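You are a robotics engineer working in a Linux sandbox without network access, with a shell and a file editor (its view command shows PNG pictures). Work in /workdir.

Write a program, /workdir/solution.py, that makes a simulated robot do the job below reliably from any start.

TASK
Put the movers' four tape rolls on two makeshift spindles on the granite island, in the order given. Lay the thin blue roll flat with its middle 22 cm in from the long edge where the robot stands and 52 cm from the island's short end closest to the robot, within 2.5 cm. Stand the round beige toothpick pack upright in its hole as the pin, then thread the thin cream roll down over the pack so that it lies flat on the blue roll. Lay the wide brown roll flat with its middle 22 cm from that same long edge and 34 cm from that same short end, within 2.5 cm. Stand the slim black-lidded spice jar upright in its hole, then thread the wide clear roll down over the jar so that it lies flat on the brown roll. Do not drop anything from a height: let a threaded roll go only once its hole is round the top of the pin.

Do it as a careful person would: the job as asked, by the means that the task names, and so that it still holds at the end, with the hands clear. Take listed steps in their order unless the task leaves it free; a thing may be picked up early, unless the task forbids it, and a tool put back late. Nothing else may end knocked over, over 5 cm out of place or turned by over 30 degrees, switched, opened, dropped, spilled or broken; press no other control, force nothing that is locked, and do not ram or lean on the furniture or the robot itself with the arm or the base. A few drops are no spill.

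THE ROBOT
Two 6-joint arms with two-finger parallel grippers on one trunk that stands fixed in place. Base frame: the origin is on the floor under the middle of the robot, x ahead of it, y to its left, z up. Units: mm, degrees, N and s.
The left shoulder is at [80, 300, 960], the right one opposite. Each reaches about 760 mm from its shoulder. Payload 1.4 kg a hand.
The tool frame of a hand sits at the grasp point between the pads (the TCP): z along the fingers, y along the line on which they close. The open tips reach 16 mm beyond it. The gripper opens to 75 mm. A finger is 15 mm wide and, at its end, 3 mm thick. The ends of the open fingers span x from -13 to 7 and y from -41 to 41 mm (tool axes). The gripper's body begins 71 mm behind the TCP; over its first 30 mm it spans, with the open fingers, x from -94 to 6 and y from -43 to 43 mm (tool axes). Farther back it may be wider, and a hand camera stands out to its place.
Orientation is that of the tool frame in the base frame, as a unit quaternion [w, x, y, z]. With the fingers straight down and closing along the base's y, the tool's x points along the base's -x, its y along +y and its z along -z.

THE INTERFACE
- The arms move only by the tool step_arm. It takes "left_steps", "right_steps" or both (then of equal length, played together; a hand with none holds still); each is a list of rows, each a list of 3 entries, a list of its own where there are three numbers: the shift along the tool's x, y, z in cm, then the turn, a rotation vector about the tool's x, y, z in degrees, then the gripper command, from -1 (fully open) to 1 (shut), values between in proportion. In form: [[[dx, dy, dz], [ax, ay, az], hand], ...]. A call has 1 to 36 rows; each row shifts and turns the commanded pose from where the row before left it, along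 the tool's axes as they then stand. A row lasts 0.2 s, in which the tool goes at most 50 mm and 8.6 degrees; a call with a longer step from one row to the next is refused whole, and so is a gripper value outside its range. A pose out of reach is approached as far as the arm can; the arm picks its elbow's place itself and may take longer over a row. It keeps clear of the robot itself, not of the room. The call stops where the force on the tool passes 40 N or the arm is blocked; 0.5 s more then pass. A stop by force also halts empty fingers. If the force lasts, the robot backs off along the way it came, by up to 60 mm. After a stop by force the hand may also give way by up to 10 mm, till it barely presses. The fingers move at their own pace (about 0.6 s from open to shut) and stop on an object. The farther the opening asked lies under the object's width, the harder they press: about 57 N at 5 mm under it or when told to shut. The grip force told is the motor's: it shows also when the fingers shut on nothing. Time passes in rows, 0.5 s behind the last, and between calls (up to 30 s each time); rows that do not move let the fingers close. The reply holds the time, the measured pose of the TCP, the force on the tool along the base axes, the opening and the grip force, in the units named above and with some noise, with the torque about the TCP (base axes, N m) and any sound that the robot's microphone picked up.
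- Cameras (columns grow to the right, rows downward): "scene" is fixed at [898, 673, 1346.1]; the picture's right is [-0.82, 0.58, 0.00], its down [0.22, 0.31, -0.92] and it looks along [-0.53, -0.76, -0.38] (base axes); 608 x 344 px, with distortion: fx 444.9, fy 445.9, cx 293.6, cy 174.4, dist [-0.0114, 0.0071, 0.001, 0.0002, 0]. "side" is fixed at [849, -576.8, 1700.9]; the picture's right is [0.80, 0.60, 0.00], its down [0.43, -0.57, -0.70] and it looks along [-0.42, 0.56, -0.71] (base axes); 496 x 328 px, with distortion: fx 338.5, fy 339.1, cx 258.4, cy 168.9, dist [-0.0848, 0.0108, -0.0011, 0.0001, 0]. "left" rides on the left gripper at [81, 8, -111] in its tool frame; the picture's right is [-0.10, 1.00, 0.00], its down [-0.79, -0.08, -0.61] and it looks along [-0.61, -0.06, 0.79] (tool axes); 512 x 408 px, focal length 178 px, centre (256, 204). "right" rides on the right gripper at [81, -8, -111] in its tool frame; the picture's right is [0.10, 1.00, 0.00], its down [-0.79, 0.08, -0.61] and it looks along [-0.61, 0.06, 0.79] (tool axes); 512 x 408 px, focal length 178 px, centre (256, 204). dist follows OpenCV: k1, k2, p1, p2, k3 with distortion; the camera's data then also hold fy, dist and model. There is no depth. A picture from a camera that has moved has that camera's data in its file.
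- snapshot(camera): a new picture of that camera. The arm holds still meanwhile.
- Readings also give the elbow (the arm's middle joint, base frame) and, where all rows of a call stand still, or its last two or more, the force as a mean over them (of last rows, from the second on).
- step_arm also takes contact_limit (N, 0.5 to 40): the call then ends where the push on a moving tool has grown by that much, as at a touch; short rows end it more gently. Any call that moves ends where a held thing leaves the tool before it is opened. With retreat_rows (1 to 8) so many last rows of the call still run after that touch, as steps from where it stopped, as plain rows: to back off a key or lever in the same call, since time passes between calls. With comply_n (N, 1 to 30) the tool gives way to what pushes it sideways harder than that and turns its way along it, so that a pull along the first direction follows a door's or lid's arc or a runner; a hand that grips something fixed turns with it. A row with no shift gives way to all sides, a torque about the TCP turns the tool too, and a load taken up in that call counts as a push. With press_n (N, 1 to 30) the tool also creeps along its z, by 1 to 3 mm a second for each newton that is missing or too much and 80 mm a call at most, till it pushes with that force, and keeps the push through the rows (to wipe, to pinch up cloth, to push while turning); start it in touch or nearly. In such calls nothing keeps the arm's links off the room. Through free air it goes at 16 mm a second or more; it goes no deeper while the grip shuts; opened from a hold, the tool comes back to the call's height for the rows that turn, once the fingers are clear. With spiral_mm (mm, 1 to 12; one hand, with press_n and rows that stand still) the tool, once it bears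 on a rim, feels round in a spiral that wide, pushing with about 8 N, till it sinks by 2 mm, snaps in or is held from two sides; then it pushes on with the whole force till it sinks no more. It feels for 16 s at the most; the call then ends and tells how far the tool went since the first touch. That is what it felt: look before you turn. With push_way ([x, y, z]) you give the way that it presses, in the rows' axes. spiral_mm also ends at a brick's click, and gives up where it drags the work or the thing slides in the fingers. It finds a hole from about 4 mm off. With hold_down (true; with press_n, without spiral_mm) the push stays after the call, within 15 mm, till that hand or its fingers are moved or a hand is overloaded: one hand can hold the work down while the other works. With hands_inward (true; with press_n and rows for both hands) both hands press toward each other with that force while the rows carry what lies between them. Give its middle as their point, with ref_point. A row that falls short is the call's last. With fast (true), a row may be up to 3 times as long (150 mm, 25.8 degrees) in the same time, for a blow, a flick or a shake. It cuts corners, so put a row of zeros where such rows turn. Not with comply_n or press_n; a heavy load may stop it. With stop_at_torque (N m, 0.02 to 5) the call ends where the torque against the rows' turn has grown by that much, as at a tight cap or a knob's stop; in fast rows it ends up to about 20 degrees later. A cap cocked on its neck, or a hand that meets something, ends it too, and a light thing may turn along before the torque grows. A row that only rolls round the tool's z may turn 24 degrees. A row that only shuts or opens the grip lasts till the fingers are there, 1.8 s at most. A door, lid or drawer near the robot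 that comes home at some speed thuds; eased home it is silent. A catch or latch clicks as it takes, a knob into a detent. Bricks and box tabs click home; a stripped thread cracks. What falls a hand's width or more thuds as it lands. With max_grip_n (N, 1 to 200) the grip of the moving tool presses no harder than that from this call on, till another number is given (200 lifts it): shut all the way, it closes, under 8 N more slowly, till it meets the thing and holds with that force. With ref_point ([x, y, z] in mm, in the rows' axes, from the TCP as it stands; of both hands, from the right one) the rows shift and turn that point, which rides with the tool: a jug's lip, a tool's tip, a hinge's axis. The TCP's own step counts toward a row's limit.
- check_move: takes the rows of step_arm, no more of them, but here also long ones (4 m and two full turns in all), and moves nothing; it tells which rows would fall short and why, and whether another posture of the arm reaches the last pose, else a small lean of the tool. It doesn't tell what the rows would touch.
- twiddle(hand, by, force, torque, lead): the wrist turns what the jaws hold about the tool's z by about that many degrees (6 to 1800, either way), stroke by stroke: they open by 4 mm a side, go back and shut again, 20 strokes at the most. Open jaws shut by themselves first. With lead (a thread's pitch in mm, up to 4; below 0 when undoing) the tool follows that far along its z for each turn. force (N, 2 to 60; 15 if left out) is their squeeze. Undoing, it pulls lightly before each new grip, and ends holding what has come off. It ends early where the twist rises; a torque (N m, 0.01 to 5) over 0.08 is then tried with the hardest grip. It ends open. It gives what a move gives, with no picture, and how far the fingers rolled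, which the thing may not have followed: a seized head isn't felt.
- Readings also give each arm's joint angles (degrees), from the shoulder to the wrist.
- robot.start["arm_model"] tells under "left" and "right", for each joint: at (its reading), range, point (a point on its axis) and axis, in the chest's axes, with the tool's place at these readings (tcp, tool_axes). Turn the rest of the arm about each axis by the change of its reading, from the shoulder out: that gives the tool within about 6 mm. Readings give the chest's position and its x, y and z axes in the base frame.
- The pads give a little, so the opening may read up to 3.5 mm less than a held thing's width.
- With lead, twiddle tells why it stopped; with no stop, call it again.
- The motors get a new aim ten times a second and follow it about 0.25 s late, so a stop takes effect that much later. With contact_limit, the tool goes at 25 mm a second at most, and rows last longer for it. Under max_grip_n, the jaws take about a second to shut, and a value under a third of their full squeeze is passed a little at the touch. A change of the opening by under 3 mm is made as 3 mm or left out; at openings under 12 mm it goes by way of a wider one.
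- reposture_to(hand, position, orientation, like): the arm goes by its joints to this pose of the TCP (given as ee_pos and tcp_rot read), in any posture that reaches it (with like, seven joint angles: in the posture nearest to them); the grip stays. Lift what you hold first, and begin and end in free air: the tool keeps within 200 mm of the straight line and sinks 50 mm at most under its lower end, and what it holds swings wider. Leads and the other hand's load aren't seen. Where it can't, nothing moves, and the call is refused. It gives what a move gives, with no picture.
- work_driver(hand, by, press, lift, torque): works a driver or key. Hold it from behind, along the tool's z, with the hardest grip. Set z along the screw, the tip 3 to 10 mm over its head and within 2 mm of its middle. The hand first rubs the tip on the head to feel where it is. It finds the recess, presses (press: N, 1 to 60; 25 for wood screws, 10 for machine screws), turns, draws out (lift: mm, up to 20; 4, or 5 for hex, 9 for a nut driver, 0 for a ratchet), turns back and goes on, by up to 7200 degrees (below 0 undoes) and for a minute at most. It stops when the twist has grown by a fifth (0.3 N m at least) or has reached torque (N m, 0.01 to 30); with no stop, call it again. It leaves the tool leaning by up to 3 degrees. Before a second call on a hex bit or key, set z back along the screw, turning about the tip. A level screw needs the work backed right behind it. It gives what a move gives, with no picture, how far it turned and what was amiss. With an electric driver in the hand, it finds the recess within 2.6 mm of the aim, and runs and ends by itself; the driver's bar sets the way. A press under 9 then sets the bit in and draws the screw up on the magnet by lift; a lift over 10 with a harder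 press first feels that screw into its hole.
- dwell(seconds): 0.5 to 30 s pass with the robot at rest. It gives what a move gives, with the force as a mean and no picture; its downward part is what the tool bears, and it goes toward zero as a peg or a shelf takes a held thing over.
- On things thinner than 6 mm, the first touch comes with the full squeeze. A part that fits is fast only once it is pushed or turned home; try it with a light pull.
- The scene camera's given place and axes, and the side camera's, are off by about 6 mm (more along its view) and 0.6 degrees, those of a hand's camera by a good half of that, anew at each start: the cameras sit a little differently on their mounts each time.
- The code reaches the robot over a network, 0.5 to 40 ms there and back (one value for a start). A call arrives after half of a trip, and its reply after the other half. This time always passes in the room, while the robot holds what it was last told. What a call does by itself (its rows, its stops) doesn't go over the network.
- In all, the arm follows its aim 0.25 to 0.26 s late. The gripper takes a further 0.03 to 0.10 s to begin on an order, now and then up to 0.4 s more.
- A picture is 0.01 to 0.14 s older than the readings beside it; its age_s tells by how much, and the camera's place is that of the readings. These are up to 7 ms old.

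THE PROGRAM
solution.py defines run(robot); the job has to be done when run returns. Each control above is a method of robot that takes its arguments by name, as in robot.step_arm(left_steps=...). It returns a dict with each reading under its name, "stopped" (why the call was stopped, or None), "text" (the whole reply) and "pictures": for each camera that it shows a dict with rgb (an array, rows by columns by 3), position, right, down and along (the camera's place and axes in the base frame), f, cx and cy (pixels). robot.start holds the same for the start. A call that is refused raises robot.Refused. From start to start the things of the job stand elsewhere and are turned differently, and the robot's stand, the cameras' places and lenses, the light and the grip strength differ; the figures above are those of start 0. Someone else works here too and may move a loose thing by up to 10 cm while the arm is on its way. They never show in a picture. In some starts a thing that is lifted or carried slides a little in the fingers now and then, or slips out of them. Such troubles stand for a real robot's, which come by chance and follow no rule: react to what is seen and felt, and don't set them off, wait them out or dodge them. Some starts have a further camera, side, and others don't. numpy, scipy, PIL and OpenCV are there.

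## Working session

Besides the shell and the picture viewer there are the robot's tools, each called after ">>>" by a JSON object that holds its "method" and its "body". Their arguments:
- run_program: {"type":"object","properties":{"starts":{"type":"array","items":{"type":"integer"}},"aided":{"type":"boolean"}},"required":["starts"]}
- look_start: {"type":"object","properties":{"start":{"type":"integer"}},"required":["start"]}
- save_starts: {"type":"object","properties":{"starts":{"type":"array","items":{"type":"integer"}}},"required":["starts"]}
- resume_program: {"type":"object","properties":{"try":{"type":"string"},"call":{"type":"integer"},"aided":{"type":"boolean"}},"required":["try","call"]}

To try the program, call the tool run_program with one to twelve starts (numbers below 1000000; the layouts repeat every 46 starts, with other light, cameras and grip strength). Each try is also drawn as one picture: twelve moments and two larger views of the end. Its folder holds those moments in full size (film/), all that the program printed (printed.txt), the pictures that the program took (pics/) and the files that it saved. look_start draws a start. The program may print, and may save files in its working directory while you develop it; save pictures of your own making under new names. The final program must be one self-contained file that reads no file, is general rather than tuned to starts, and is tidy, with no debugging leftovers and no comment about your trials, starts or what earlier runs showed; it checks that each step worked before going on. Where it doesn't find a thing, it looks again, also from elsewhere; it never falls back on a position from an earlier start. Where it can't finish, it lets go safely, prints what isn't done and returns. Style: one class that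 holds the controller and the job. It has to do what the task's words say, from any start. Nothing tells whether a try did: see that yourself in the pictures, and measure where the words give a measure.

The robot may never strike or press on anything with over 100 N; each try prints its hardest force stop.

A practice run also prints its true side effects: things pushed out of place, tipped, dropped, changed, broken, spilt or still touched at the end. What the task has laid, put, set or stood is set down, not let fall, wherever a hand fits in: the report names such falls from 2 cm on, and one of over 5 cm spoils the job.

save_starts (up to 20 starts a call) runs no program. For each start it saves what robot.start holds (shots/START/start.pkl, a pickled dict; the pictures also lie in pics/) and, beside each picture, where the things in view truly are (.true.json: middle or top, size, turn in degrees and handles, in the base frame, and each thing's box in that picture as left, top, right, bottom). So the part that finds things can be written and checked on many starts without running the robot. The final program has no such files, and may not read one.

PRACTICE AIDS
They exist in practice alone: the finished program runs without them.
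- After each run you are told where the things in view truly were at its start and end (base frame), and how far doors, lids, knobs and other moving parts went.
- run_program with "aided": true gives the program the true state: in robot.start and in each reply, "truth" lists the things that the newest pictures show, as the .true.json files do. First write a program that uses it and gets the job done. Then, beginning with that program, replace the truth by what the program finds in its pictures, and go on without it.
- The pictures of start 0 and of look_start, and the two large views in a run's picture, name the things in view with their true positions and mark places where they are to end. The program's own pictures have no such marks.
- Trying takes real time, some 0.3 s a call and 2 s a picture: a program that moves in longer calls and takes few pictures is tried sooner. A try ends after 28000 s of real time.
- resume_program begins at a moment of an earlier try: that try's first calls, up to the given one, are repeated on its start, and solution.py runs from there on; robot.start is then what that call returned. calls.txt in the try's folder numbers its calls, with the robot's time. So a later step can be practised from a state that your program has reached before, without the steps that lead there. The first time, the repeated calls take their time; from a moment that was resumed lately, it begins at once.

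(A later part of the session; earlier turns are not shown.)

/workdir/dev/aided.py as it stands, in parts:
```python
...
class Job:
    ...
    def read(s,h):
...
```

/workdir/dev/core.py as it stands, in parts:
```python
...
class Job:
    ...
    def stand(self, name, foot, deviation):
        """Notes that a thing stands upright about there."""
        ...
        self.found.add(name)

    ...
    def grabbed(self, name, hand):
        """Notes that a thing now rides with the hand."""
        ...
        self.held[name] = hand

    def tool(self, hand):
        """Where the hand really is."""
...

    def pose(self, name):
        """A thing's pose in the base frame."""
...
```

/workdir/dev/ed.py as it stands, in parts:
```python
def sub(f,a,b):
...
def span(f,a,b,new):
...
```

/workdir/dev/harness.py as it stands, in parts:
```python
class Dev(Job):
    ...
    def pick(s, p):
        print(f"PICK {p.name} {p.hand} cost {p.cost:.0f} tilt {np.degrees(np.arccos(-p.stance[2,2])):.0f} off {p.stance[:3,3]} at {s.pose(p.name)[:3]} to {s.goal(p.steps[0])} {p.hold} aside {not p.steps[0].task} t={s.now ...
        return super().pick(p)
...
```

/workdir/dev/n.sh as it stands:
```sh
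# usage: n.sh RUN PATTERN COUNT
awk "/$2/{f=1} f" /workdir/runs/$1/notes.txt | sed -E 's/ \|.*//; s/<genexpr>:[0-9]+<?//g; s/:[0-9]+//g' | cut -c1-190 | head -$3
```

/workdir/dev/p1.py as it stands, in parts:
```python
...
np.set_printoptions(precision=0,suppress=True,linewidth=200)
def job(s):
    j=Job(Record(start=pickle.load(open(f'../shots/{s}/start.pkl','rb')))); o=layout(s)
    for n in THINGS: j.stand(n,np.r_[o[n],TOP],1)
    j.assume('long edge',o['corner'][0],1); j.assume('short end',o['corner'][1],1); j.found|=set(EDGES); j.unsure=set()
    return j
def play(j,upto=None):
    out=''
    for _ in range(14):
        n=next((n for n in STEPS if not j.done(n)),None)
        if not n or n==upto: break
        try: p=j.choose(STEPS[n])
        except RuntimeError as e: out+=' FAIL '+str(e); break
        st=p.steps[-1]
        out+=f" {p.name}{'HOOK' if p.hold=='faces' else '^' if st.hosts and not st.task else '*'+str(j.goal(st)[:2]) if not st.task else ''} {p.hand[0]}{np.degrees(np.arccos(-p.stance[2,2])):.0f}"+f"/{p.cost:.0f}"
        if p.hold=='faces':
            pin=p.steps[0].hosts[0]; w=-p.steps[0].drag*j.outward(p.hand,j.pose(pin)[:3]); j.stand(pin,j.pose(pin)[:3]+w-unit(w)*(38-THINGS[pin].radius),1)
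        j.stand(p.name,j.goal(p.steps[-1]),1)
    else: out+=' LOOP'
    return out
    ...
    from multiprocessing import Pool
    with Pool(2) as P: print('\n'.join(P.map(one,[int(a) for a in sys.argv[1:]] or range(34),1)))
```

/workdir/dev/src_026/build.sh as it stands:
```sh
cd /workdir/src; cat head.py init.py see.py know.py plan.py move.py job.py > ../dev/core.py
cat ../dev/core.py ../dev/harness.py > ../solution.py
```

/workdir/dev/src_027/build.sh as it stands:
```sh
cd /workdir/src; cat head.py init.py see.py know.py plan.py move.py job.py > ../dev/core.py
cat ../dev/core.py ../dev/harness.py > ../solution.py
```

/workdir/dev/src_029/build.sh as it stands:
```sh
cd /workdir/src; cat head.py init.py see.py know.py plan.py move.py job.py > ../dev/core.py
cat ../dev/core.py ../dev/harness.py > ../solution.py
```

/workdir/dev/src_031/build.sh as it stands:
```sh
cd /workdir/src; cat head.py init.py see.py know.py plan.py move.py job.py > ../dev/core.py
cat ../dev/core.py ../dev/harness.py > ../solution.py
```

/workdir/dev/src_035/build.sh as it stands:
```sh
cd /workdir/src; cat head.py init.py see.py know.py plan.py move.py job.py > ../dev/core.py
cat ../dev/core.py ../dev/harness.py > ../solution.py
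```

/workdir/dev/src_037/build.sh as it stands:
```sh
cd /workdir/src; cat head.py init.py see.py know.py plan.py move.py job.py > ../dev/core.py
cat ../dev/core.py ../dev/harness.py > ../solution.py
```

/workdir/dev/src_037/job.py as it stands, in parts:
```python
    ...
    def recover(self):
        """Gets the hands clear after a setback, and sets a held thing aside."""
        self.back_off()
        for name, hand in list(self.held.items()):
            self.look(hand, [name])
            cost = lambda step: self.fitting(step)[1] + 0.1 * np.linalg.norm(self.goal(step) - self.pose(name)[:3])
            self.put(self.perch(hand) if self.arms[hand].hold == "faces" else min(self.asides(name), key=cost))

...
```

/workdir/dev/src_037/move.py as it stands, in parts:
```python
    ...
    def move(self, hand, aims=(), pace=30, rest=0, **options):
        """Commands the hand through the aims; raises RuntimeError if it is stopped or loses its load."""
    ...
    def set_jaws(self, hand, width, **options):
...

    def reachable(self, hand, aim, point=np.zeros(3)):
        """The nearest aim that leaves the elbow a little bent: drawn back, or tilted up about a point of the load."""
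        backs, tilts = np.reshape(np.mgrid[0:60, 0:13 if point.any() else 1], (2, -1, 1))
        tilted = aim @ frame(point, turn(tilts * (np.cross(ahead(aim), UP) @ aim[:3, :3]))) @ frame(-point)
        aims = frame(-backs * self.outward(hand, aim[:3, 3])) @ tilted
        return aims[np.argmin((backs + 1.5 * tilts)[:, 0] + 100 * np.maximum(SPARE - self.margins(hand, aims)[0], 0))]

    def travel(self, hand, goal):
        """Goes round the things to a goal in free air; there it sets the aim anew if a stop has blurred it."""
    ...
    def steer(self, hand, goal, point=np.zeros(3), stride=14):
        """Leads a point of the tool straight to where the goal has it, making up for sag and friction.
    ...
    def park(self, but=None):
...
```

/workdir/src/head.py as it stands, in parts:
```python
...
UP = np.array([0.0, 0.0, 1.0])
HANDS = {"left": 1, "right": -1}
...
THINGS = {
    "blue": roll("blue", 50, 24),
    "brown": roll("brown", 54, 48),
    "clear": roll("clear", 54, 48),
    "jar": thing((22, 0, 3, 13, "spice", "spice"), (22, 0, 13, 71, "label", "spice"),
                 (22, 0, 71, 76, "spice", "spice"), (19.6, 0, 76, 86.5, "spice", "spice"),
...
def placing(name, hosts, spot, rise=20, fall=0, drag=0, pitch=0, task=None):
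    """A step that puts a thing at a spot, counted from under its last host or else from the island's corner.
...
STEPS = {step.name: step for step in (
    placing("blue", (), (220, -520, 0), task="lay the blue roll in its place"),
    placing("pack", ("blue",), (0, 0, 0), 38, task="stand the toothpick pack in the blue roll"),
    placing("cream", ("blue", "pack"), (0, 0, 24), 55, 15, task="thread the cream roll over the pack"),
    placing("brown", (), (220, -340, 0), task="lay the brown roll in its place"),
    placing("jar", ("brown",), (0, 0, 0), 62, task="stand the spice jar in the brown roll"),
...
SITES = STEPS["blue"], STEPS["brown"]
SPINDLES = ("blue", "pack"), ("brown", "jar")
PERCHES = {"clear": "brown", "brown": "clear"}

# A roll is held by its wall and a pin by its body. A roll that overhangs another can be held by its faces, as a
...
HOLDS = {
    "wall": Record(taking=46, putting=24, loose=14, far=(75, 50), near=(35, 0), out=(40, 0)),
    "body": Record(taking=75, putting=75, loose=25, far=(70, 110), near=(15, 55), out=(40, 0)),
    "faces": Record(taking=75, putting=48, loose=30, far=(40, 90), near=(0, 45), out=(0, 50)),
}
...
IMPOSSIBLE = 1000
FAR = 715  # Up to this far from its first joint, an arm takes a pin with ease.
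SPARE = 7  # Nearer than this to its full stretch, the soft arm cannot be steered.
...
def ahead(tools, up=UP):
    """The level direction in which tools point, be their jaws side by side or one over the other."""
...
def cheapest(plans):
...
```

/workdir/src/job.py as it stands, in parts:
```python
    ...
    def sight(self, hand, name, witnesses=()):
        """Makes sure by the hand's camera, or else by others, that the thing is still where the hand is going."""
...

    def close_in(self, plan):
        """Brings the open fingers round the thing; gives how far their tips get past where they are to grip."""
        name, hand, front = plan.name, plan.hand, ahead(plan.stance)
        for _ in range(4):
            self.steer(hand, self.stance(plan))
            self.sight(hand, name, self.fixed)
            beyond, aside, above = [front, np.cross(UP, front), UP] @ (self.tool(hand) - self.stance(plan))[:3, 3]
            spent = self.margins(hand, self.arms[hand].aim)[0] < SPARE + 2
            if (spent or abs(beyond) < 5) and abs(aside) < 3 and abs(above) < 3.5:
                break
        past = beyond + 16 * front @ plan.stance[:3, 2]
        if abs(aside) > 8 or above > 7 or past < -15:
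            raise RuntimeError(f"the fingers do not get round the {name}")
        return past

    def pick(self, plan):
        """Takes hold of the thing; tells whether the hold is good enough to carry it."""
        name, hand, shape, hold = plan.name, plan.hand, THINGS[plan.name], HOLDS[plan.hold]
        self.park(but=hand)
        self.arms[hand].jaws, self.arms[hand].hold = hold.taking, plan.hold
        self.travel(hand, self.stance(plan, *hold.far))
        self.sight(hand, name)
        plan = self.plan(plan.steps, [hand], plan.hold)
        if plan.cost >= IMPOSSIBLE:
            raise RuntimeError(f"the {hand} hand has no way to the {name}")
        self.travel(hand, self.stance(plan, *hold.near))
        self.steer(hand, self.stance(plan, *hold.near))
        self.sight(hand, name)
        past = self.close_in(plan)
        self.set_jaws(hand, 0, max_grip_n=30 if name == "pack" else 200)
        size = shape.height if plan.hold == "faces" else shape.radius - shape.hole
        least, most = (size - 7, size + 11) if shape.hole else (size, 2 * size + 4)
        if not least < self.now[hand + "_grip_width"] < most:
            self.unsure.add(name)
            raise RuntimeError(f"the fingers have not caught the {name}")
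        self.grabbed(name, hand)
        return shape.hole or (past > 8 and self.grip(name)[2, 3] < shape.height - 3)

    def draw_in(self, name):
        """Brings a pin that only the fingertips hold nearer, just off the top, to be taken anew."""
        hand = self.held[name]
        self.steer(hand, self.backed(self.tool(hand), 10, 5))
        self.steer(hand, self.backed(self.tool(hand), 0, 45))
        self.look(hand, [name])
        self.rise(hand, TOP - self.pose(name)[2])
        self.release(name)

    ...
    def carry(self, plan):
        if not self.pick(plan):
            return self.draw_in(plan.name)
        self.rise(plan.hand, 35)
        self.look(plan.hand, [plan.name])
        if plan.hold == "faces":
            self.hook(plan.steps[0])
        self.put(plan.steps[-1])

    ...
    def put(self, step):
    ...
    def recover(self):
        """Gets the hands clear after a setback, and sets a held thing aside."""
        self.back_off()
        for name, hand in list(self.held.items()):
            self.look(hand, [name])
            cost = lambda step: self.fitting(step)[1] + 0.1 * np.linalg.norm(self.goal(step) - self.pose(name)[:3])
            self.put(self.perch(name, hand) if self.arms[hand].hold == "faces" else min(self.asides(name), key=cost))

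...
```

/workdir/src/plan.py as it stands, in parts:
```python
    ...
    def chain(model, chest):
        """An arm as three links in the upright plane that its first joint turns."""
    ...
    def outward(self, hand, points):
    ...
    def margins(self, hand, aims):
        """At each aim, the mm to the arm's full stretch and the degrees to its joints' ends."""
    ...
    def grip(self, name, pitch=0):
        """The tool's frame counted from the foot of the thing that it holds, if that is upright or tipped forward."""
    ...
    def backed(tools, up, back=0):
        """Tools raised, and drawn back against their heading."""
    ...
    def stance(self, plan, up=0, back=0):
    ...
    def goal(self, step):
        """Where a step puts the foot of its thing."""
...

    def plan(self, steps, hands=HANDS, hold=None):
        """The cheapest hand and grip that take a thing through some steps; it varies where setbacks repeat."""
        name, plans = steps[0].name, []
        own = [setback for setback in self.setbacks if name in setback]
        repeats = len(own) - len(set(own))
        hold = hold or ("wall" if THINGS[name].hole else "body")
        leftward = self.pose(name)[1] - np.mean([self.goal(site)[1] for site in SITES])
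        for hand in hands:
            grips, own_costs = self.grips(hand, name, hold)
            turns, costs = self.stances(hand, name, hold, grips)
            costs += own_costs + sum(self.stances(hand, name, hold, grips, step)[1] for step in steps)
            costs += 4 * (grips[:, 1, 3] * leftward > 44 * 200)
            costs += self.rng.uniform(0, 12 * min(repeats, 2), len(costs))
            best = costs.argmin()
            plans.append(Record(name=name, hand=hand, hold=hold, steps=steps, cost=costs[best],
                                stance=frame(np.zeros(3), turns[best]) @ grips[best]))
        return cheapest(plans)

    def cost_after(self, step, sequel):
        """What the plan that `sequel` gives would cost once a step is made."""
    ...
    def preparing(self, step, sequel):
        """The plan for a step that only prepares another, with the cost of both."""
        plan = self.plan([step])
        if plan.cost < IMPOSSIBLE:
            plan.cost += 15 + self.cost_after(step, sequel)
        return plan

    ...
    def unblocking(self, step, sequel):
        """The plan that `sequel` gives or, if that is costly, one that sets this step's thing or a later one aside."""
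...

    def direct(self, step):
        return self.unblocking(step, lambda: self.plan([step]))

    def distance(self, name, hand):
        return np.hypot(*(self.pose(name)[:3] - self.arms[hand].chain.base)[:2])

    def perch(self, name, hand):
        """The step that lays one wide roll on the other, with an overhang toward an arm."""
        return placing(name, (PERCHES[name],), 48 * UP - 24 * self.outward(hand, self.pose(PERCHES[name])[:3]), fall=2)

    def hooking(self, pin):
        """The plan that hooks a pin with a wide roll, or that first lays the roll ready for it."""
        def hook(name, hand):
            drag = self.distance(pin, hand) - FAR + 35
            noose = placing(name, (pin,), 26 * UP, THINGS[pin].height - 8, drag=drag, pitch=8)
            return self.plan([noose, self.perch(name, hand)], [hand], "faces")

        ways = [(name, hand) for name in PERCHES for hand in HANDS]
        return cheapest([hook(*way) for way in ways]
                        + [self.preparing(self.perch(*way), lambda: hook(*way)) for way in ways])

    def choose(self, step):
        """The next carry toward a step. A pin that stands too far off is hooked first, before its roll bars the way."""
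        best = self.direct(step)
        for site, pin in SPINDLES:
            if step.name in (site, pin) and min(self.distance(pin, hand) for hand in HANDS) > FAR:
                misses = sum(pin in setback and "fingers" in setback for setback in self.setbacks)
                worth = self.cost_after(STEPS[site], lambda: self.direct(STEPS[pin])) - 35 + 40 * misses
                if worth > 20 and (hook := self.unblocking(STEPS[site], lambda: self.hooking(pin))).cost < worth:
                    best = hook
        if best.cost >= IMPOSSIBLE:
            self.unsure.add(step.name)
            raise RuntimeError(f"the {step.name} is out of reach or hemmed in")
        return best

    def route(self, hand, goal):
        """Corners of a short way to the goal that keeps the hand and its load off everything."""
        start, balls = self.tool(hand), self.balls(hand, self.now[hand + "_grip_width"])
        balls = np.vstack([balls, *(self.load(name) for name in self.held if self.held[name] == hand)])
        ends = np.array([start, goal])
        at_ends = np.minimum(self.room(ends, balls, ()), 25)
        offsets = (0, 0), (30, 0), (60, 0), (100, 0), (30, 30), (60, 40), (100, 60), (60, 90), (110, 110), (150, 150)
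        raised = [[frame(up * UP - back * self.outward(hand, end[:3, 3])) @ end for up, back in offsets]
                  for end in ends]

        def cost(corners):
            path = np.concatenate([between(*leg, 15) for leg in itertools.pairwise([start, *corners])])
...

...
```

```bash
cd /workdir; grep -h -A9 "^PICK pack" runs/03[0-9]_start*/notes.txt | grep "jaws 0" | awk '{print $3}' | sort -n | sed -n '1,4p;$p' | tr '\n' ' '; echo; grep -h -A12 "^PICK jar" runs/03[0-9]_start*/notes.txt | grep "jaws 0" | awk '{print $3}' | sort -n | sed -n '1,4p;$p' | tr '\n' ' '
cd src; export OMP_NUM_THREADS=1; PYTHONPATH=../dev python - <<'E'
from ed import *
sub('head.py','SPINDLES = ("blue", "pack"), ("brown", "jar")\nPERCHES = {"clear": "brown", "brown": "clear"}\n','PINS = {"blue": "pack", "brown": "jar"}\n')
sub('job.py','self.put(self.perch(name, hand) if','self.put(self.perch(hand) if')
sub('plan.py','''    def plan(self, steps, hands=HANDS, hold=None):
        """The cheapest hand and grip that take a thing through some steps; it varies where setbacks repeat."""
        name, plans = steps[0].name, []
        own = [setback for setback in self.setbacks if name in setback]
''','''    def plan(self, name, steps, hands=HANDS, hold=None):
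        """The cheapest hand and grip that take a thing through some steps; it varies where setbacks repeat."""
        plans, own = [], [setback for setback in self.setbacks if name in setback]
''')
sub('plan.py','plan = self.plan([step])\n','plan = self.plan(step.name, [step])\n')
span('plan.py','    def direct(self, step):','    def route(self, hand, goal):','''    def direct(self, step):
        return self.unblocking(step, lambda: self.plan(step.name, [step]))

    def distance(self, name, hand):
        return np.hypot(*(self.pose(name)[:3] - self.arms[hand].chain.base)[:2])

    def perch(self, hand):
        """The step that lays the clear roll on the brown one, with an overhang toward an arm."""
        return placing("clear", ("brown",), 48 * UP - 24 * self.outward(hand, self.pose("brown")[:3]), fall=2)

    def hooking(self, pin, hand):
        """The plan that hooks a pin with the clear roll, or that first lays the roll ready for it."""
        noose = placing("clear", (pin,), 26 * UP - 4 * self.outward(hand, self.pose(pin)[:3]), THINGS[pin].height - 8,
                        drag=self.distance(pin, hand) - FAR + 31, pitch=8)
        hook = lambda: self.plan("clear", [noose, self.perch(hand)], [hand], "faces")
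        return cheapest([hook(), self.preparing(self.perch(hand), hook)])

    def fetching(self, site, pin):
        """The next carry toward bringing a far pin nearer, by the fingertips or a hook; None if that does not pay."""
        misses = 150 * sum(pin in setback and "fingers" in setback for setback in self.setbacks)
        usual = self.cost_after(site, lambda: self.direct(STEPS[pin])) + misses
        if usual < 80:
            return None
        pinch = self.unblocking(site, lambda: self.plan(pin, []))
        hook = self.unblocking(site, lambda: cheapest(self.hooking(pin, hand) for hand in HANDS))
        pinch.cost, hook.cost = pinch.cost + 20 + misses, hook.cost + 170
        return cheapest([pinch, hook]) if min(pinch.cost, hook.cost) < usual else None

    def choose(self, step):
        """The next carry toward a step. A pin that stands too far off is fetched before its roll bars the way."""
        best = self.direct(step)
        for site, pin in PINS.items():
            if step.name in (site, pin) and min(self.distance(pin, hand) for hand in HANDS) > FAR:
                best = self.fetching(STEPS[site], pin) or best
        if best.cost >= IMPOSSIBLE:
            self.unsure.add(step.name)
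            raise RuntimeError(f"the {step.name} is out of reach or hemmed in")
        return best

''')
span('job.py','    def close_in(self, plan):','    def draw_in(self, name):','''    def close_in(self, plan):
        """Brings the open fingers round the thing; gives how far their tips get past where they are to grip."""
        name, hand, front, arm = plan.name, plan.hand, ahead(plan.stance), self.arms[plan.hand]
        offset = lambda: [front, np.cross(UP, front), UP] @ (self.tool(hand) - self.stance(plan))[:3, 3]
        for _ in range(4):
            self.steer(hand, self.stance(plan))
            self.sight(hand, name, self.fixed)
            beyond, aside, above = offset()
            spent = self.margins(hand, arm.aim)[0] < SPARE + 2
            if (spent or abs(beyond) < 5) and abs(aside) < 3 and abs(above) < 3.5:
                break
        if -32 < beyond < -12 and plan.hold == "body":
            self.move(hand, [self.reachable(hand, self.backed(arm.aim, 0, beyond), spare=1)], 3, rest=1)
            self.sight(hand, name, self.fixed)
            beyond, aside, above = offset()
        past = beyond + 16 * front @ plan.stance[:3, 2]
        if abs(aside) > 8 or above > 7 or past < -8:
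            raise RuntimeError(f"the fingers do not get round the {name}")
        return past

    def pick(self, plan):
        """Takes hold of the thing; tells whether the hold is good enough to carry it."""
        name, hand, shape, hold = plan.name, plan.hand, THINGS[plan.name], HOLDS[plan.hold]
        self.park(but=hand)
        self.arms[hand].jaws, self.arms[hand].hold = hold.taking, plan.hold
        self.travel(hand, self.stance(plan, *hold.far))
        self.sight(hand, name)
        plan = self.plan(name, plan.steps, [hand], plan.hold)
        if plan.cost >= IMPOSSIBLE:
            raise RuntimeError(f"the fingers have no way to the {name}")
        self.travel(hand, self.stance(plan, *hold.near))
        self.steer(hand, self.stance(plan, *hold.near))
        self.sight(hand, name)
        firm = self.close_in(plan) > 8 or shape.hole
        size = {"wall": shape.radius - shape.hole, "body": 2 * shape.radius - 4, "faces": shape.height}[plan.hold]
        # Jaws that shut all the way would fling a pin that slips from between their tips.
        self.set_jaws(hand, 0 if firm else size - 10, max_grip_n=30 if name == "pack" else 200)
        if not size - 7 < self.now[hand + "_grip_width"] < size + 11:
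            self.unsure.add(name)
            raise RuntimeError(f"the fingers have not caught the {name}")
        self.grabbed(name, hand)
        return shape.hole or (firm and self.grip(name)[2, 3] < shape.height - 3)

''')
sub('job.py','        if not self.pick(plan):\n','        if not self.pick(plan) or not plan.steps:\n')
sub('move.py','def reachable(self, hand, aim, point=np.zeros(3)):','def reachable(self, hand, aim, point=np.zeros(3), spare=SPARE):')
sub('move.py','np.maximum(SPARE - self.margins(hand, aims)[0], 0))]','np.maximum(spare - self.margins(hand, aims)[0], 0))]')
E
cd ../dev; python - <<'E'
s=open('harness.py').read()
s=s.replace("to {s.goal(p.steps[0])} {p.hold} aside {not p.steps[0].task}","to {p.steps and s.goal(p.steps[0])} {p.hold} aside {not (p.steps and p.steps[0].task)}")
open('harness.py','w').write(s)
s=open('p1.py').read()
s=s.replace("        st=p.steps[-1]\n","""        if not p.steps:
            out+=f" {p.name}PINCH {p.hand[0]}/{p.cost:.0f}"
            if MISS: j.setbacks.append('the fingers do not get round the '+p.name); out+='!'
            else: j.stand(p.name,j.pose(p.name)[:3]-50*j.outward(p.hand,j.pose(p.name)[:3]),1)
            continue
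        st=p.steps[-1]
        if MISS and p.hold=='body' and j.distance(p.name,p.hand)>745:
            j.setbacks.append('the fingers do not get round the '+p.name); out+=f' {p.name}!/{p.cost:.0f}'; continue
""").replace("def job(s):","import os; MISS=os.environ.get('MISS')\ndef job(s):").replace("range(14)","range(18)").replace("range(34)","range(46)")
open('p1.py','w').write(s)
E
sh ../src/build.sh; python p1.py 7 14 15 16 17 23 24 34 38 40 41; MISS=1 python p1.py 7 15 17 23 38 41
```

```text
57.9 58.0 58.0 58.0 58.9 
38.4 38.4 38.4 38.5 41.2 7: blue r38/11 pack r60/14 cream r44/11 brown l41/8 clear*[460. -70.] l38/142 jar l86/119 clear l53/11 23.9s
14: blue r32/9 pack r58/15 cream r41/9 brown r47/10 jar l84/49 clear l56/22 0.2s
15: blue r32/9 pack r52/16 cream r38/11 brown r41/8 clear*[460.  90.] l44/153 jar l86/129 clear r50/11 19.7s
16: blue r23/7 pack r42/12 cream r35/8 brown r35/7 clear*[ 410. -100.] l32/43 jar l80/22 clear r47/9 8.8s
17: blue r38/11 pack r64/17 cream r44/11 brown l41/8 clear*[ 460. -130.] l47/72 jar l82/47 clear l53/11 8.4s
23: blue r20/7 pack r50/13 cream r41/9 brown r26/6 clear*[410.  40.] l47/78 jar l84/53 clear r41/8 14.7s
24: blue r35/10 pack r62/14 cream r44/10 brown l44/9 jar l80/27 clear l56/12 0.3s
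34: blue l47/12 pack r62/14 cream r53/14 brown l35/7 jar l82/35 clear l47/10 0.3s
38: blue r38/11 pack r56/13 cream r44/11 jarPINCH l/150 brown l41/8 jar r82/37 clear l53/11 4.6s
40: blue r44/11 pack r66/46 cream r50/11 brown l38/8 jar l78/25 clear l50/10 0.3s
41: blue r38/11 pack r66/33 cream r47/11 jarPINCH l/101 brown l41/8 jar l82/36 clear l53/11 4.4s
7: blue r38/11 pack r60/14 cream r44/11 brown l41/8 clear*[460. -70.] l38/142 jar!/119 clear^ l41/216 clearHOOK l82/192 clear*[ 460. -130.] l44/38 jar l72/14 clear l53/11 44.6s
15: blue r32/9 pack r52/16 cream r38/11 brown r41/8 clear*[460.  90.] l44/153 jar!/129 clear^ r44/216 clearHOOK l82/192 clear*[ 460. -510.] r44/39 jar l74/15 clear r50/11 38.4s
17: blue r38/11 pack r64/17 cream r44/11 brown l41/8 clear*[ 460. -130.] l47/72 jar!/47 jar!/47 clear^ l44/216 clearHOOK l82/192 clear*[460.  50.] l44/38 jar l76/21 clear l53/11 22.0s
23: blue r20/7 pack r50/13 cream r41/9 brown r26/6 clear*[410.  40.] l47/78 jar!/53 jar!/53 clear^ r32/214 clearHOOK l82/192 clear*[410. 100.] r32/36 jar l72/15 clear r41/8 41.7s
38: blue r38/11 pack r56/13 cream r44/11 jarPINCH l/150! clear^ l29/218 clearHOOK l82/197 clear*[460. 350.] l20/27 brown l41/8 jar r78/20 clear l53/11 18.3s
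41: blue r38/11 pack r66/33 cream r47/11 jarPINCH l/101! clear^ l23/215 clearHOOK l82/195 clear*[460. 290.] l23/28 brown l41/8 jar l78/22 clear l53/11 16.6s
```

```bash
cd /workdir; grep -n "def fetching\|spare=1\|size - 10" src/*.py; sh src/build.sh; tail -3 solution.py | cut -c1-120
```

```text
src/job.py:76:            self.move(hand, [self.reachable(hand, self.backed(arm.aim, 0, beyond), spare=1)], 3, rest=1)
src/job.py:100:        self.set_jaws(hand, 0 if firm else size - 10, max_grip_n=30 if name == "pack" else 200)
src/plan.py:200:    def fetching(self, site, pin):
        print('VERDICT' + verdict)
        sys.stdout = out; pickle.dump(j.log, open('log.pkl', 'wb'))
        print(''.join((l[:24] + '\n' if 'PICK' in l else l) for l in open('notes.txt') if l.startswith(('Setback', 'Stop
```

>>> {"method": "run_program", "body": {"starts": [38,87,133,7,15], "aided": true}}

```text
start 38: the program ran to its end; ended at 510 s after 461 calls; force stops 0; side effects: none; picture: runs/042_start38/film.png
truly, at the start (base frame, mm): masking tape roll middle [510.0, -186.0, 926.0], turned -86.0 degrees; near corner of the island top [540.0, 0.0, 914.0], turned -90.0 degrees; toothpick pack middle [700.0, -203.0, 947.0], turned -90.0 degrees; masking tape roll middle [620.0, -313.0, 926.0], turned -90.0 degrees; packing tape roll middle [424.0, 134.0, 938.0], turned 173.0 degrees; paprika jar middle [767.0, -13.0, 964.0], turned -91.0 degrees; packing tape roll middle [569.0, 306.0, 938.0], turned 39.0 degrees; cutlery top drawer middle [599.0, 90.0, 769.0], slid to 0.0 (shut 0.0, open 430.0); toddler drawer middle [597.0, -610.0, 768.0], slid to 0.0 (shut 0.0, open 430.0)
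truly, at the end (base frame, mm): masking tape roll middle [602.0, -87.0, 926.0], turned -88.0 degrees; near corner of the island top [540.0, 0.0, 914.0], turned -90.0 degrees; toothpick pack middle [607.0, -89.0, 947.0], turned -73.0 degrees; masking tape roll middle [607.0, -83.0, 950.0], turned -68.0 degrees; packing tape roll middle [424.0, 134.0, 938.0], turned 173.0 degrees; paprika jar middle [723.0, 7.0, 964.0], turned -91.0 degrees; packing tape roll middle [407.0, 114.0, 986.0], turned 9.0 degrees; cutlery top drawer middle [599.0, 90.0, 769.0], slid to 0.0 (shut 0.0, open 430.0); drinking glass middle [720.0, -500.0, 969.0], turned -90.0 degrees
truly, parts that move: cutlery top drawer slides from 0 (shut) to 430 (open) mm: 0 at the start, 0 to 0 on the way, 0 at the end; toddler drawer slides from 0 (shut) to 430 (open) mm: 0 at the start, 0 to 0 on the way, 0 at the end; wipes tub lid turns from 0 (shut) to 110 (open) degrees: -0 at the start, -0 to -0 on the way, -0 at the end
h, approached as far as the arm can': 'row 1 (row 1: joint 4 at its end (1 is at the shoulder); short by 7.0 mm and 0.0 degrees)'}
Setback: the left arm cannot get there
  REPLY 459 {'stopped': None, 'clock': 509.8, 'left hand out of reach, approached as far as the arm can': 'row 1 (row 1: joint 4 at its end (1 is at the shoulder); short by 6.0 mm and 0.0 degrees)'}
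Setback: the left arm cannot get there
Stopped: the left arm cannot get there
  REPLY 460 {'stopped': None, 'clock': 510.5, 'left hand out of reach, approached as far as the arm can': 'row 1 (row 1: joint 4 at its end (1 is at the shoulder); short by 6.0 mm and 0.0 degrees)'}
Stopped: the left arm cannot get there
Not done: lay the brown roll in its place; stand the spice jar in the brown roll; thread the clear roll over the jar
VERDICT mask(2,3,12) mask(7,7,36) toot(7,1,33) pack(-176,44,24) pack(-193,24,72) papr(123,-83,50)

start 87: the program ran to its end; ended at 360 s after 353 calls; force stops 0; side effects: none; picture: runs/042_start87/film.png
truly, at the start (base frame, mm): masking tape roll middle [470.0, -131.0, 926.0], turned 78.0 degrees; near corner of the island top [540.0, 0.0, 914.0], turned -90.0 degrees; toothpick pack middle [754.0, -160.0, 947.0], turned -90.0 degrees; masking tape roll middle [674.0, -270.0, 926.0], turned -90.0 degrees; packing tape roll middle [493.0, 110.0, 938.0], turned 78.0 degrees; paprika jar middle [782.0, 45.0, 964.0], turned 8.0 degrees; packing tape roll middle [541.0, 260.0, 938.0], turned 28.0 degrees; cutlery top drawer middle [599.0, 90.0, 769.0], slid to 0.0 (shut 0.0, open 430.0); toddler drawer middle [597.0, -610.0, 768.0], slid to 0.0 (shut 0.0, open 430.0)
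truly, at the end (base frame, mm): masking tape roll middle [601.0, -92.0, 926.0], turned 90.0 degrees; near corner of the island top [540.0, 0.0, 914.0], turned -90.0 degrees; toothpick pack middle [605.0, -95.0, 947.0], turned -79.0 degrees; masking tape roll middle [606.0, -90.0, 950.0], turned -66.0 degrees; packing tape roll middle [603.0, 89.0, 938.0], turned 79.0 degrees; paprika jar middle [604.0, 88.0, 964.0], turned 36.0 degrees; packing tape roll middle [604.0, 84.0, 986.0], turned 4.0 degrees; drinking glass middle [720.0, -500.0, 969.0], turned -90.0 degrees
truly, parts that move: cutlery top drawer slides from 0 (shut) to 430 (open) mm: 0 at the start, 0 to 0 on the way, 0 at the end; toddler drawer slides from 0 (shut) to 430 (open) mm: 0 at the start, 0 to 0 on the way, 0 at the end; cutlery second drawer slides from 0 (shut) to 430 (open) mm: 0 at the start, 0 to 0 on the way, 0 at the end; wipes tub lid turns from 0 (shut) to 110 (open) degrees: -0 at the start, -0 to -0 on the way, -0 at the end
Setback: the blue is not where it was
PICK jar left cost 174 t
Both spindles are done.
VERDICT mask(1,-2,12) mask(6,0,36) toot(5,-5,33) pack(3,-1,24) pack(4,-6,72) papr(4,-2,50)

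start 133: the program ran to its end; ended at 354 s after 358 calls; force stops 0; side effects: none; picture: runs/042_start133/film.png
truly, at the start (base frame, mm): masking tape roll middle [470.0, -131.0, 926.0], turned 78.0 degrees; near corner of the island top [540.0, 0.0, 914.0], turned -90.0 degrees; toothpick pack middle [754.0, -160.0, 947.0], turned -90.0 degrees; masking tape roll middle [674.0, -270.0, 926.0], turned -90.0 degrees; packing tape roll middle [493.0, 110.0, 938.0], turned 78.0 degrees; paprika jar middle [782.0, 45.0, 964.0], turned 8.0 degrees; packing tape roll middle [541.0, 260.0, 938.0], turned 28.0 degrees; cutlery top drawer middle [599.0, 90.0, 769.0], slid to 0.0 (shut 0.0, open 430.0); toddler drawer middle [597.0, -610.0, 768.0], slid to 0.0 (shut 0.0, open 430.0)
truly, at the end (base frame, mm): masking tape roll middle [604.0, -93.0, 926.0], turned 79.0 degrees; near corner of the island top [540.0, 0.0, 914.0], turned -90.0 degrees; toothpick pack middle [606.0, -95.0, 947.0], turned -80.0 degrees; masking tape roll middle [603.0, -91.0, 950.0], turned -81.0 degrees; packing tape roll middle [604.0, 87.0, 938.0], turned 79.0 degrees; paprika jar middle [610.0, 83.0, 964.0], turned 36.0 degrees; packing tape roll middle [607.0, 79.0, 986.0], turned 3.0 degrees; drinking glass middle [720.0, -500.0, 969.0], turned -90.0 degrees
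truly, parts that move: cutlery top drawer slides from 0 (shut) to 430 (open) mm: 0 at the start, 0 to 0 on the way, 0 at the end; toddler drawer slides from 0 (shut) to 430 (open) mm: 0 at the start, 0 to 0 on the way, 0 at the end; cutlery second drawer slides from 0 (shut) to 430 (open) mm: 0 at the start, 0 to 0 on the way, 0 at the end; wipes tub lid turns from 0 (shut) to 110 (open) degrees: -0 at the start, -0 to -0 on the way, -0 at the end
PICK jar left cost 173 t
Both spindles are done.
VERDICT mask(4,-3,12) mask(3,-1,36) toot(6,-5,33) pack(4,-3,24) pack(7,-11,72) papr(10,-7,50)

start 7: the program ran to its end; ended at 542 s after 538 calls; force stops 0; side effects: none; picture: runs/042_start7/film.png
truly, at the start (base frame, mm): masking tape roll middle [502.0, -157.0, 926.0], turned 6.0 degrees; near corner of the island top [540.0, 0.0, 914.0], turned -90.0 degrees; toothpick pack middle [700.0, -116.0, 947.0], turned -90.0 degrees; masking tape roll middle [614.0, -304.0, 926.0], turned -146.0 degrees; packing tape roll middle [598.0, 192.0, 938.0], turned -91.0 degrees; paprika jar middle [829.0, 267.0, 964.0], turned -116.0 degrees; packing tape roll middle [620.0, 314.0, 938.0], turned -90.0 degrees; cutlery top drawer middle [599.0, 90.0, 769.0], slid to 0.0 (shut 0.0, open 430.0); toddler drawer middle [597.0, -610.0, 768.0], slid to 0.0 (shut 0.0, open 430.0)
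truly, at the end (base frame, mm): masking tape roll middle [601.0, -92.0, 926.0], turned 17.0 degrees; near corner of the island top [540.0, 0.0, 914.0], turned -90.0 degrees; toothpick pack middle [602.0, -94.0, 947.0], turned -96.0 degrees; masking tape roll middle [601.0, -92.0, 950.0], turned -124.0 degrees; packing tape roll middle [602.0, 85.0, 938.0], turned -88.0 degrees; paprika jar middle [605.0, 82.0, 964.0], turned -138.0 degrees; packing tape roll middle [603.0, 79.0, 986.0], turned -126.0 degrees; drinking glass middle [720.0, -500.0, 969.0], turned -90.0 degrees
truly, parts that move: cutlery top drawer slides from 0 (shut) to 430 (open) mm: 0 at the start, 0 to 0 on the way, 0 at the end; toddler drawer slides from 0 (shut) to 430 (open) mm: 0 at the start, 0 to 0 on the way, 0 at the end; cutlery second drawer slides from 0 (shut) to 430 (open) mm: 0 at the start, 0 to 0 on the way, 0 at the end; wipes tub lid turns from 0 (shut) to 110 (open) degrees: -0 at the start, -0 to -0 on the way, -0 at the end
Setback: the blue is not where it was
PICK clear left cost 221
  REPLY 205 {'stopped': None, 'clock': 211.2, 'left hand out of reach, approached as far as the arm can': "row 1 (row 1: the arm can't take that pose from this posture; short by 0.0 mm and 3.0 degrees)"}
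PICK clear left cost 192
PICK clear left cost 32 
  REPLY 415 {'stopped': None, 'clock': 423.9, 'left hand out of reach, approached as far as the arm can': "row 1 (row 1: the arm can't take that pose from this posture; short by 0.0 mm and 4.0 degrees)"}
  REPLY 527 {'stopped': None, 'clock': 531.1, 'left hand out of reach, approached as far as the arm can': "row 1 (row 1: the arm can't take that pose from this posture; short by 0.0 mm and 4.0 degrees)"}
Both spindles are done.
VERDICT mask(1,-2,12) mask(1,-2,36) toot(2,-4,33) pack(2,-5,24) pack(3,-11,72) papr(5,-8,50)

start 15: the program ran to its end; ended at 530 s after 509 calls; force stops 0; side effects: none; picture: runs/042_start15/film.png
truly, at the start (base frame, mm): masking tape roll middle [424.0, -304.0, 926.0], turned -177.0 degrees; near corner of the island top [540.0, -200.0, 914.0], turned -90.0 degrees; toothpick pack middle [700.0, -299.0, 947.0], turned -90.0 degrees; masking tape roll middle [582.0, -420.0, 926.0], turned 114.0 degrees; packing tape roll middle [447.0, 59.0, 938.0], turned -141.0 degrees; paprika jar middle [808.0, 113.0, 964.0], turned 86.0 degrees; packing tape roll middle [620.0, 131.0, 938.0], turned -90.0 degrees
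truly, at the end (base frame, mm): masking tape roll middle [604.0, -294.0, 926.0], turned -173.0 degrees; near corner of the island top [540.0, -200.0, 914.0], turned -90.0 degrees; toothpick pack middle [605.0, -296.0, 947.0], turned -90.0 degrees; masking tape roll middle [603.0, -295.0, 950.0], turned 89.0 degrees; packing tape roll middle [604.0, -116.0, 938.0], turned -178.0 degrees; paprika jar middle [606.0, -116.0, 964.0], turned 48.0 degrees; packing tape roll middle [603.0, -113.0, 986.0], turned -111.0 degrees
truly, parts that move: cutlery top drawer slides from 0 (shut) to 430 (open) mm: 0 at the start, 0 to 0 on the way, 0 at the end; cutlery second drawer slides from 0 (shut) to 430 (open) mm: 0 at the start, 0 to 0 on the way, 0 at the end; toddler drawer slides from 0 (shut) to 430 (open) mm: 0 at the start, 0 to 0 on the way, 0 at the end
PICK clear left cost 219
PICK clear left cost 195
PICK clear right cost 31
Both spindles are done.
VERDICT mask(4,-4,12) mask(3,-5,36) toot(5,-6,33) pack(4,-6,24) pack(3,-3,72) papr(6,-6,50)
```

```bash
cd /workdir; grep -E "^(PICK|Setback|Stopped|  CLOSE|  REPLY|  LIES)" runs/042_start38/notes.txt | cut -c1-200 | head -40; echo; sh dev/n.sh 042_start38 'PICK jar' 34; for s in 87 133 7 15; do echo == $s; grep -E "^(PICK (jar|clear|brown)|Setback|Stopped|  CLOSE)" runs/042_start$s/notes.txt | cut -c1-130 | tail -n +4; done
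```

```text
PICK blue right cost 11 tilt 44 off [-14.2  40.2  22.6] at [ 511.3 -185.2  914. ] to [604.7 -89.2 914. ] wall aside False t=13.1 call 8
  CLOSE past 9.4 plan 23.0 41.0 true 23.3 41.1
  LIES blue [-2.  -0.4  0. ] True
PICK pack right cost 14 tilt 60 off [ 0.  0. 53.] at [ 701.7 -206.4  914. ] to [603.  -90.8 914. ] body aside False t=60.0 call 58
Setback: the pack is not where it was
PICK pack right cost 157 tilt 76 off [ 0.   0.  66.7] at [ 795.3 -232.2  914.1] to [602.7 -91.  914. ] body aside False t=75.2 call 72
Setback: the fingers do not get round the pack
PICK cream right cost 239 tilt 44 off [-2.6 42.6 22.6] at [ 623.9 -316.7  914. ] to [ 465.8 -309.7  914. ] wall aside True t=120.9 call 113
  CLOSE past 11.7 plan 23.0 41.0 true 25.0 41.4
  LIES cream [-327.6  -74.8  -24.9] False
PICK clear left cost 213 tilt 26 off [ -3.1 -44.4  45.7] at [558.8 279.5 914. ] to [412.1 117.4 962. ] wall aside True t=173.4 call 159
Setback: the clear is not where it was
PICK clear left cost 213 tilt 26 off [ -8.8 -43.6  45.7] at [570.  302.  913.8] to [411.1 113.2 962. ] wall aside True t=189.2 call 165
  CLOSE past 7.5 plan 45.7 26.0 true 44.5 24.9
  LIES clear [-359.4  128.9    1.1] False
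PICK clear right cost 193 tilt 82 off [-35.6 -41.7  26.2] at [411.6 112.4 963.1] to [ 791.  -235.5  940. ] faces aside True t=238.2 call 210
  CLOSE past 13.1 plan 26.2 82.0 true 74.4 83.1
  LIES clear [-359.   130.     0.6] False
PICK pack right cost 18 tilt 64 off [ 0.  0. 53.] at [ 743.3 -249.6  914. ] to [605.5 -90.8 914. ] body aside False t=341.6 call 299
  CLOSE past 11.5 plan 53.0 64.0 true 50.7 65.0
  LIES pack [2.2 1.8 0. ] True
PICK cream right cost 11 tilt 50 off [-3.  42.6 21.6] at [ 465.4 -309.6  914.9] to [607.9 -88.6 938. ] wall aside False t=397.8 call 355
  CLOSE past 12.4 plan 21.6 50.0 true 21.0 50.0
  LIES cream [1.3 2.8 0. ] True
PICK jar left cost 164 tilt 86 off [ 0.   0.  92.6] at [771.8 -16.7 913.9] to [] body aside True t=442.8 call 402
  CLOSE past -1.4 plan 92.6 86.0 true 93.9 87.2
  LIES jar [ 286.7 -124.7   -0. ] False
PICK clear left cost 28 tilt 20 off [20.5 39.5 46.1] at [413.1 112.9 962.1] to [467.2 288.6 914. ] wall aside True t=499.9 call 451
  REPLY 455 {'stopped': None, 'clock': 506.8, 'left hand out of reach, approached as far as the arm can': 'row 1 (row 1: joint 4 at its end (1 is at the shoulder); short by 8.0 mm and 0.0 degrees)'}
Setback: the left arm cannot get there
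  REPLY 456 {'stopped': None, 'clock': 507.6, 'left hand out of reach, approached as far as the arm can': 'row 1 (row 1: joint 4 at its end (1 is at the shoulder); short by 6.0 mm and 0.0 degrees)'}
Setback: the left arm cannot get there
  REPLY 457 {'stopped': None, 'clock': 508.3, 'left hand out of reach, approached as far as the arm can': 'row 1 (row 1: joint 4 at its end (1 is at the shoulder); short by 7.0 mm and 0.0 degrees)'}
Setback: the left arm cannot get there
  REPLY 458 {'stopped': None, 'clock': 509.1, 'left hand out of reach, approached as far as the arm can': 'row 1 (row 1: joint 4 at its end (1 is at the shoulder); short by 7.0 mm and 0.0 degrees)'}
Setback: the left arm cannot get there
  REPLY 459 {'stopped': None, 'clock': 509.8, 'left hand out of reach, approached as far as the arm can': 'row 1 (row 1: joint 4 at its end (1 is at the shoulder); short by 6.0 mm and 0.0 degrees)'}
Setback: the left arm cannot get there
Stopped: the left arm cannot get there
  REPLY 460 {'stopped': None, 'clock': 510.5, 'left hand out of reach, approached as far as the arm can': 'row 1 (row 1: joint 4 at its end (1 is at the shoulder); short by 6.0 mm and 0.0 degrees)'}

PICK jar left cost 164 tilt 86 off [ 0.   0.  92.6] at [771.8 -16.7 913.9] to [] body aside True t=442.8 call 402
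  #68 look left pick H[  4.7   4.  -14.9  -0.7   3.5  -0. ] jar[ 4.1 -3.5 -0.3]t0
  steer 2 miss[ 0.9 -0.6  0.5] ang 0.6 lag[  0.6  -0.6 -10.8] F[-1.1, 0.3, 2.6] w75.0
  #69 look left pick H[  5.4   2.4 -18.3  -0.7   3.1  -0. ] jar[ 3.9 -3.4 -0.3]t0
  steer 6 miss[-16.3   7.3   1.6] ang 0.9 lag[  1.5  -0.  -14.5] F[-12.0, 5.7, -0.4] w75.0
  #70 look left close_in H[  3.9   2.  -19.5  -0.9   3.   -0.1] jar[ 4.  -3.2 -0.3]t0
  #71 look left close_in H[  0.5   3.5 -20.4  -0.9   2.9  -0.1] jar[ 4.  -3.3 -0.3]t0
  CLOSE past -1.4 plan 92.6 86.0 true 93.9 87.2
  jaws 30 39.6 50.4
  steer 7 miss[-5.7  2.3 -1. ] ang 1.0 lag[-0.5  1.5 40.1] F[3.5, -0.5, -2.7] w39.6
  steer 4 miss[-0.2  0.2  0.6] ang 0.0 lag[-0.2  0.4 35.8] F[6.9, -3.9, -2.3] w39.6
  #72 look left draw_in<carry H[  0.5   3.3 -19.8  -0.9   2.9  -0.1] jar[-4.5  1.8 -1.4]t2
  steer 7 miss[0.  0.  1.4] ang 1.2 lag[ 1.5 -0.1 11.2] F[-1.4, 1.1, -0.2] w39.6
  RELEASE jar [ 286.6 -124.     1.6] tilt 2.4
  jaws 65 64.6 0.0
  steer 3 miss[0.5 0.3 0.3] ang 0.2 lag[-1.5 -0.1 14.9] F[2.2, -1.0, -2.2] w64.6
  #73 look left release<release H[ -4.7   5.6 -19.   -0.9   3.   -0.1] jar[-7.7  1.1 -0.4]t0
  LIES jar [ 286.7 -124.7   -0. ] False
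PICK clear left cost 28 tilt 20 off [20.5 39.5 46.1] at [413.1 112.9 962.1] to [467.2 288.6 914. ] wall aside True t=499.9 call 451
  #74 look left pick H[ 1.9  3.3  0.2 -0.4  3.1  0.2] clear[ 5.  -1.7 -0.1]t0
  REPLY 455 {'stopped': None, 'clock': 506.8, 'left hand out of reach, approached as far as the arm can': 'row 1 (row 1: joint 4 at its end (1 is at the shoulder); short by 8.0 mm and 0.0 de
Setback: the left arm cannot get there
  REPLY 456 {'stopped': None, 'clock': 507.6, 'left hand out of reach, approached as far as the arm can': 'row 1 (row 1: joint 4 at its end (1 is at the shoulder); short by 6.0 mm and 0.0 de
Setback: the left arm cannot get there
  REPLY 457 {'stopped': None, 'clock': 508.3, 'left hand out of reach, approached as far as the arm can': 'row 1 (row 1: joint 4 at its end (1 is at the shoulder); short by 7.0 mm and 0.0 de
Setback: the left arm cannot get there
  REPLY 458 {'stopped': None, 'clock': 509.1, 'left hand out of reach, approached as far as the arm can': 'row 1 (row 1: joint 4 at its end (1 is at the shoulder); short by 7.0 mm and 0.0 de
Setback: the left arm cannot get there
  REPLY 459 {'stopped': None, 'clock': 509.8, 'left hand out of reach, approached as far as the arm can': 'row 1 (row 1: joint 4 at its end (1 is at the shoulder); short by 6.0 mm and 0.0 de
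Setback: the left arm cannot get there
Stopped: the left arm cannot get there
  REPLY 460 {'stopped': None, 'clock': 510.5, 'left hand out of reach, approached as far as the arm can': 'row 1 (row 1: joint 4 at its end (1 is at the shoulder); short by 6.0 mm and 0.0 de
Stopped: the left arm cannot get there
Not done: lay the brown roll in its place; stand the spice jar in the brown roll; thread the clear roll over the jar
== 87
  CLOSE past 11.7 plan 21.6 50.0 true 20.1 49.8
PICK jar left cost 174 tilt 88 off [ 0.   0.  95.9] at [785.2  44.6 914.2] to [] body aside True t=168.6 call 166
  CLOSE past -0.6 plan 92.6 86.0 true 94.8 86.9
PICK brown left cost 9 tilt 44 off [-20.3 -39.7  43.6] at [495.8 111.6 913.9] to [605.5  89.3 914. ] wall aside False t=221.4 call
  CLOSE past 11.3 plan 43.6 44.0 true 45.1 44.3
PICK jar left cost 33 tilt 82 off [ 0.   0.  91.9] at [730.9  63.9 914.4] to [607.9  88.8 914. ] body aside False t=263.1 call 256
  CLOSE past 14.1 plan 91.9 82.0 true 91.9 82.7
PICK clear left cost 11 tilt 56 off [ -5.6 -44.2  41.4] at [545.6 262.9 913.9] to [607.2  88.3 962. ] wall aside False t=307.7 cal
  CLOSE past 13.6 plan 41.4 56.0 true 42.9 56.3
== 133
PICK jar left cost 173 tilt 86 off [ 0.   0.  92.6] at [785.3  43.5 914.1] to [] body aside True t=152.0 call 154
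  CLOSE past 3.6 plan 92.6 86.0 true 95.0 87.0
PICK brown left cost 9 tilt 44 off [-20.5 -39.6  43.6] at [495.3 109.5 914. ] to [605.5  87.  914. ] wall aside False t=202.4 call
  CLOSE past 11.1 plan 43.6 44.0 true 44.5 44.4
PICK jar left cost 32 tilt 82 off [ 0.   0.  91.9] at [730.5  62.4 914.5] to [607.7  85.5 914. ] body aside False t=251.3 call 250
  CLOSE past 14.2 plan 91.9 82.0 true 92.9 82.7
PICK clear left cost 11 tilt 56 off [ -5.8 -44.2  41.4] at [544.4 261.5 914. ] to [611.3  83.8 962. ] wall aside False t=305.6 cal
  CLOSE past 13.6 plan 41.4 56.0 true 42.9 56.6
== 7
  CLOSE past 11.4 plan 22.6 44.0 true 23.8 44.7
PICK clear left cost 221 tilt 41 off [-11.5  43.1  44. ] at [624.7 314.1 914.1] to [577.8 197.9 962. ] wall aside True t=165.8 cal
  CLOSE past 11.5 plan 44.0 41.0 true 44.3 40.0
PICK clear left cost 192 tilt 82 off [-53.8  10.6  26.2] at [576.7 198.6 961.4] to [829.5 267.6 940. ] faces aside True t=222.6 ca
  CLOSE past 15.6 plan 26.2 82.0 true 74.6 81.6
PICK clear left cost 32 tilt 38 off [-11.1 -43.2  44.5] at [579.6 198.  962.5] to [467.6 -72.9 914. ] wall aside True t=333.0 call
  CLOSE past 9.9 plan 44.0 41.0 true 93.0 40.1
PICK brown left cost 9 tilt 44 off [ 5.8 44.2 43.6] at [602.7 193.2 913.5] to [607.1  87.7 914. ] wall aside False t=382.9 call 37
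  CLOSE past 10.6 plan 43.6 44.0 true 41.8 44.1
PICK jar left cost 17 tilt 78 off [ 0.   0.  91.2] at [773.5 317.5 914.1] to [607.   85.8 914. ] body aside False t=430.5 call 423
  CLOSE past 14.7 plan 91.2 78.0 true 93.8 78.5
PICK clear left cost 12 tilt 56 off [28.5 34.2 41.4] at [465.5 -73.9 913.4] to [606.2  83.3 962. ] wall aside False t=483.0 call 4
  CLOSE past 12.6 plan 41.4 56.0 true 40.7 56.8
== 15
PICK clear left cost 219 tilt 47 off [-22.7 -38.4  43.1] at [622.8 129.3 914. ] to [427.8  69.5 962. ] wall aside True t=138.6 cal
  CLOSE past 12.6 plan 43.1 47.0 true 41.7 47.3
PICK clear left cost 195 tilt 82 off [-51.   20.1  26.2] at [431.8  72.2 962.5] to [807.  112.5 940. ] faces aside True t=188.9 ca
  CLOSE past 16.3 plan 26.2 82.0 true 75.3 82.0
PICK clear right cost 31 tilt 38 off [ 29.6 -33.3  44.5] at [432.1  72.1 962.7] to [ 466.9 -517.   914. ] wall aside True t=307.4 
  CLOSE past 8.7 plan 44.8 35.0 true 92.6 34.4
PICK brown right cost 8 tilt 38 off [ 28.3 -34.5  44.5] at [450.7  60.2 913.5] to [ 606.5 -116.5  914. ] wall aside False t=362.3 
  CLOSE past 10.3 plan 44.5 38.0 true 43.6 37.3
PICK jar left cost 21 tilt 80 off [ 0.   0.  91.6] at [756.4 160.6 914. ] to [ 606.9 -116.   914. ] body aside False t=405.9 call 
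  CLOSE past 11.0 plan 91.6 80.0 true 88.4 80.4
PICK clear right cost 11 tilt 53 off [18.6 40.5 42. ] at [ 465.1 -515.6  914.7] to [ 605.9 -112.7  962. ] wall aside False t=467.3
  CLOSE past 13.5 plan 42.0 53.0 true 44.0 53.1
```

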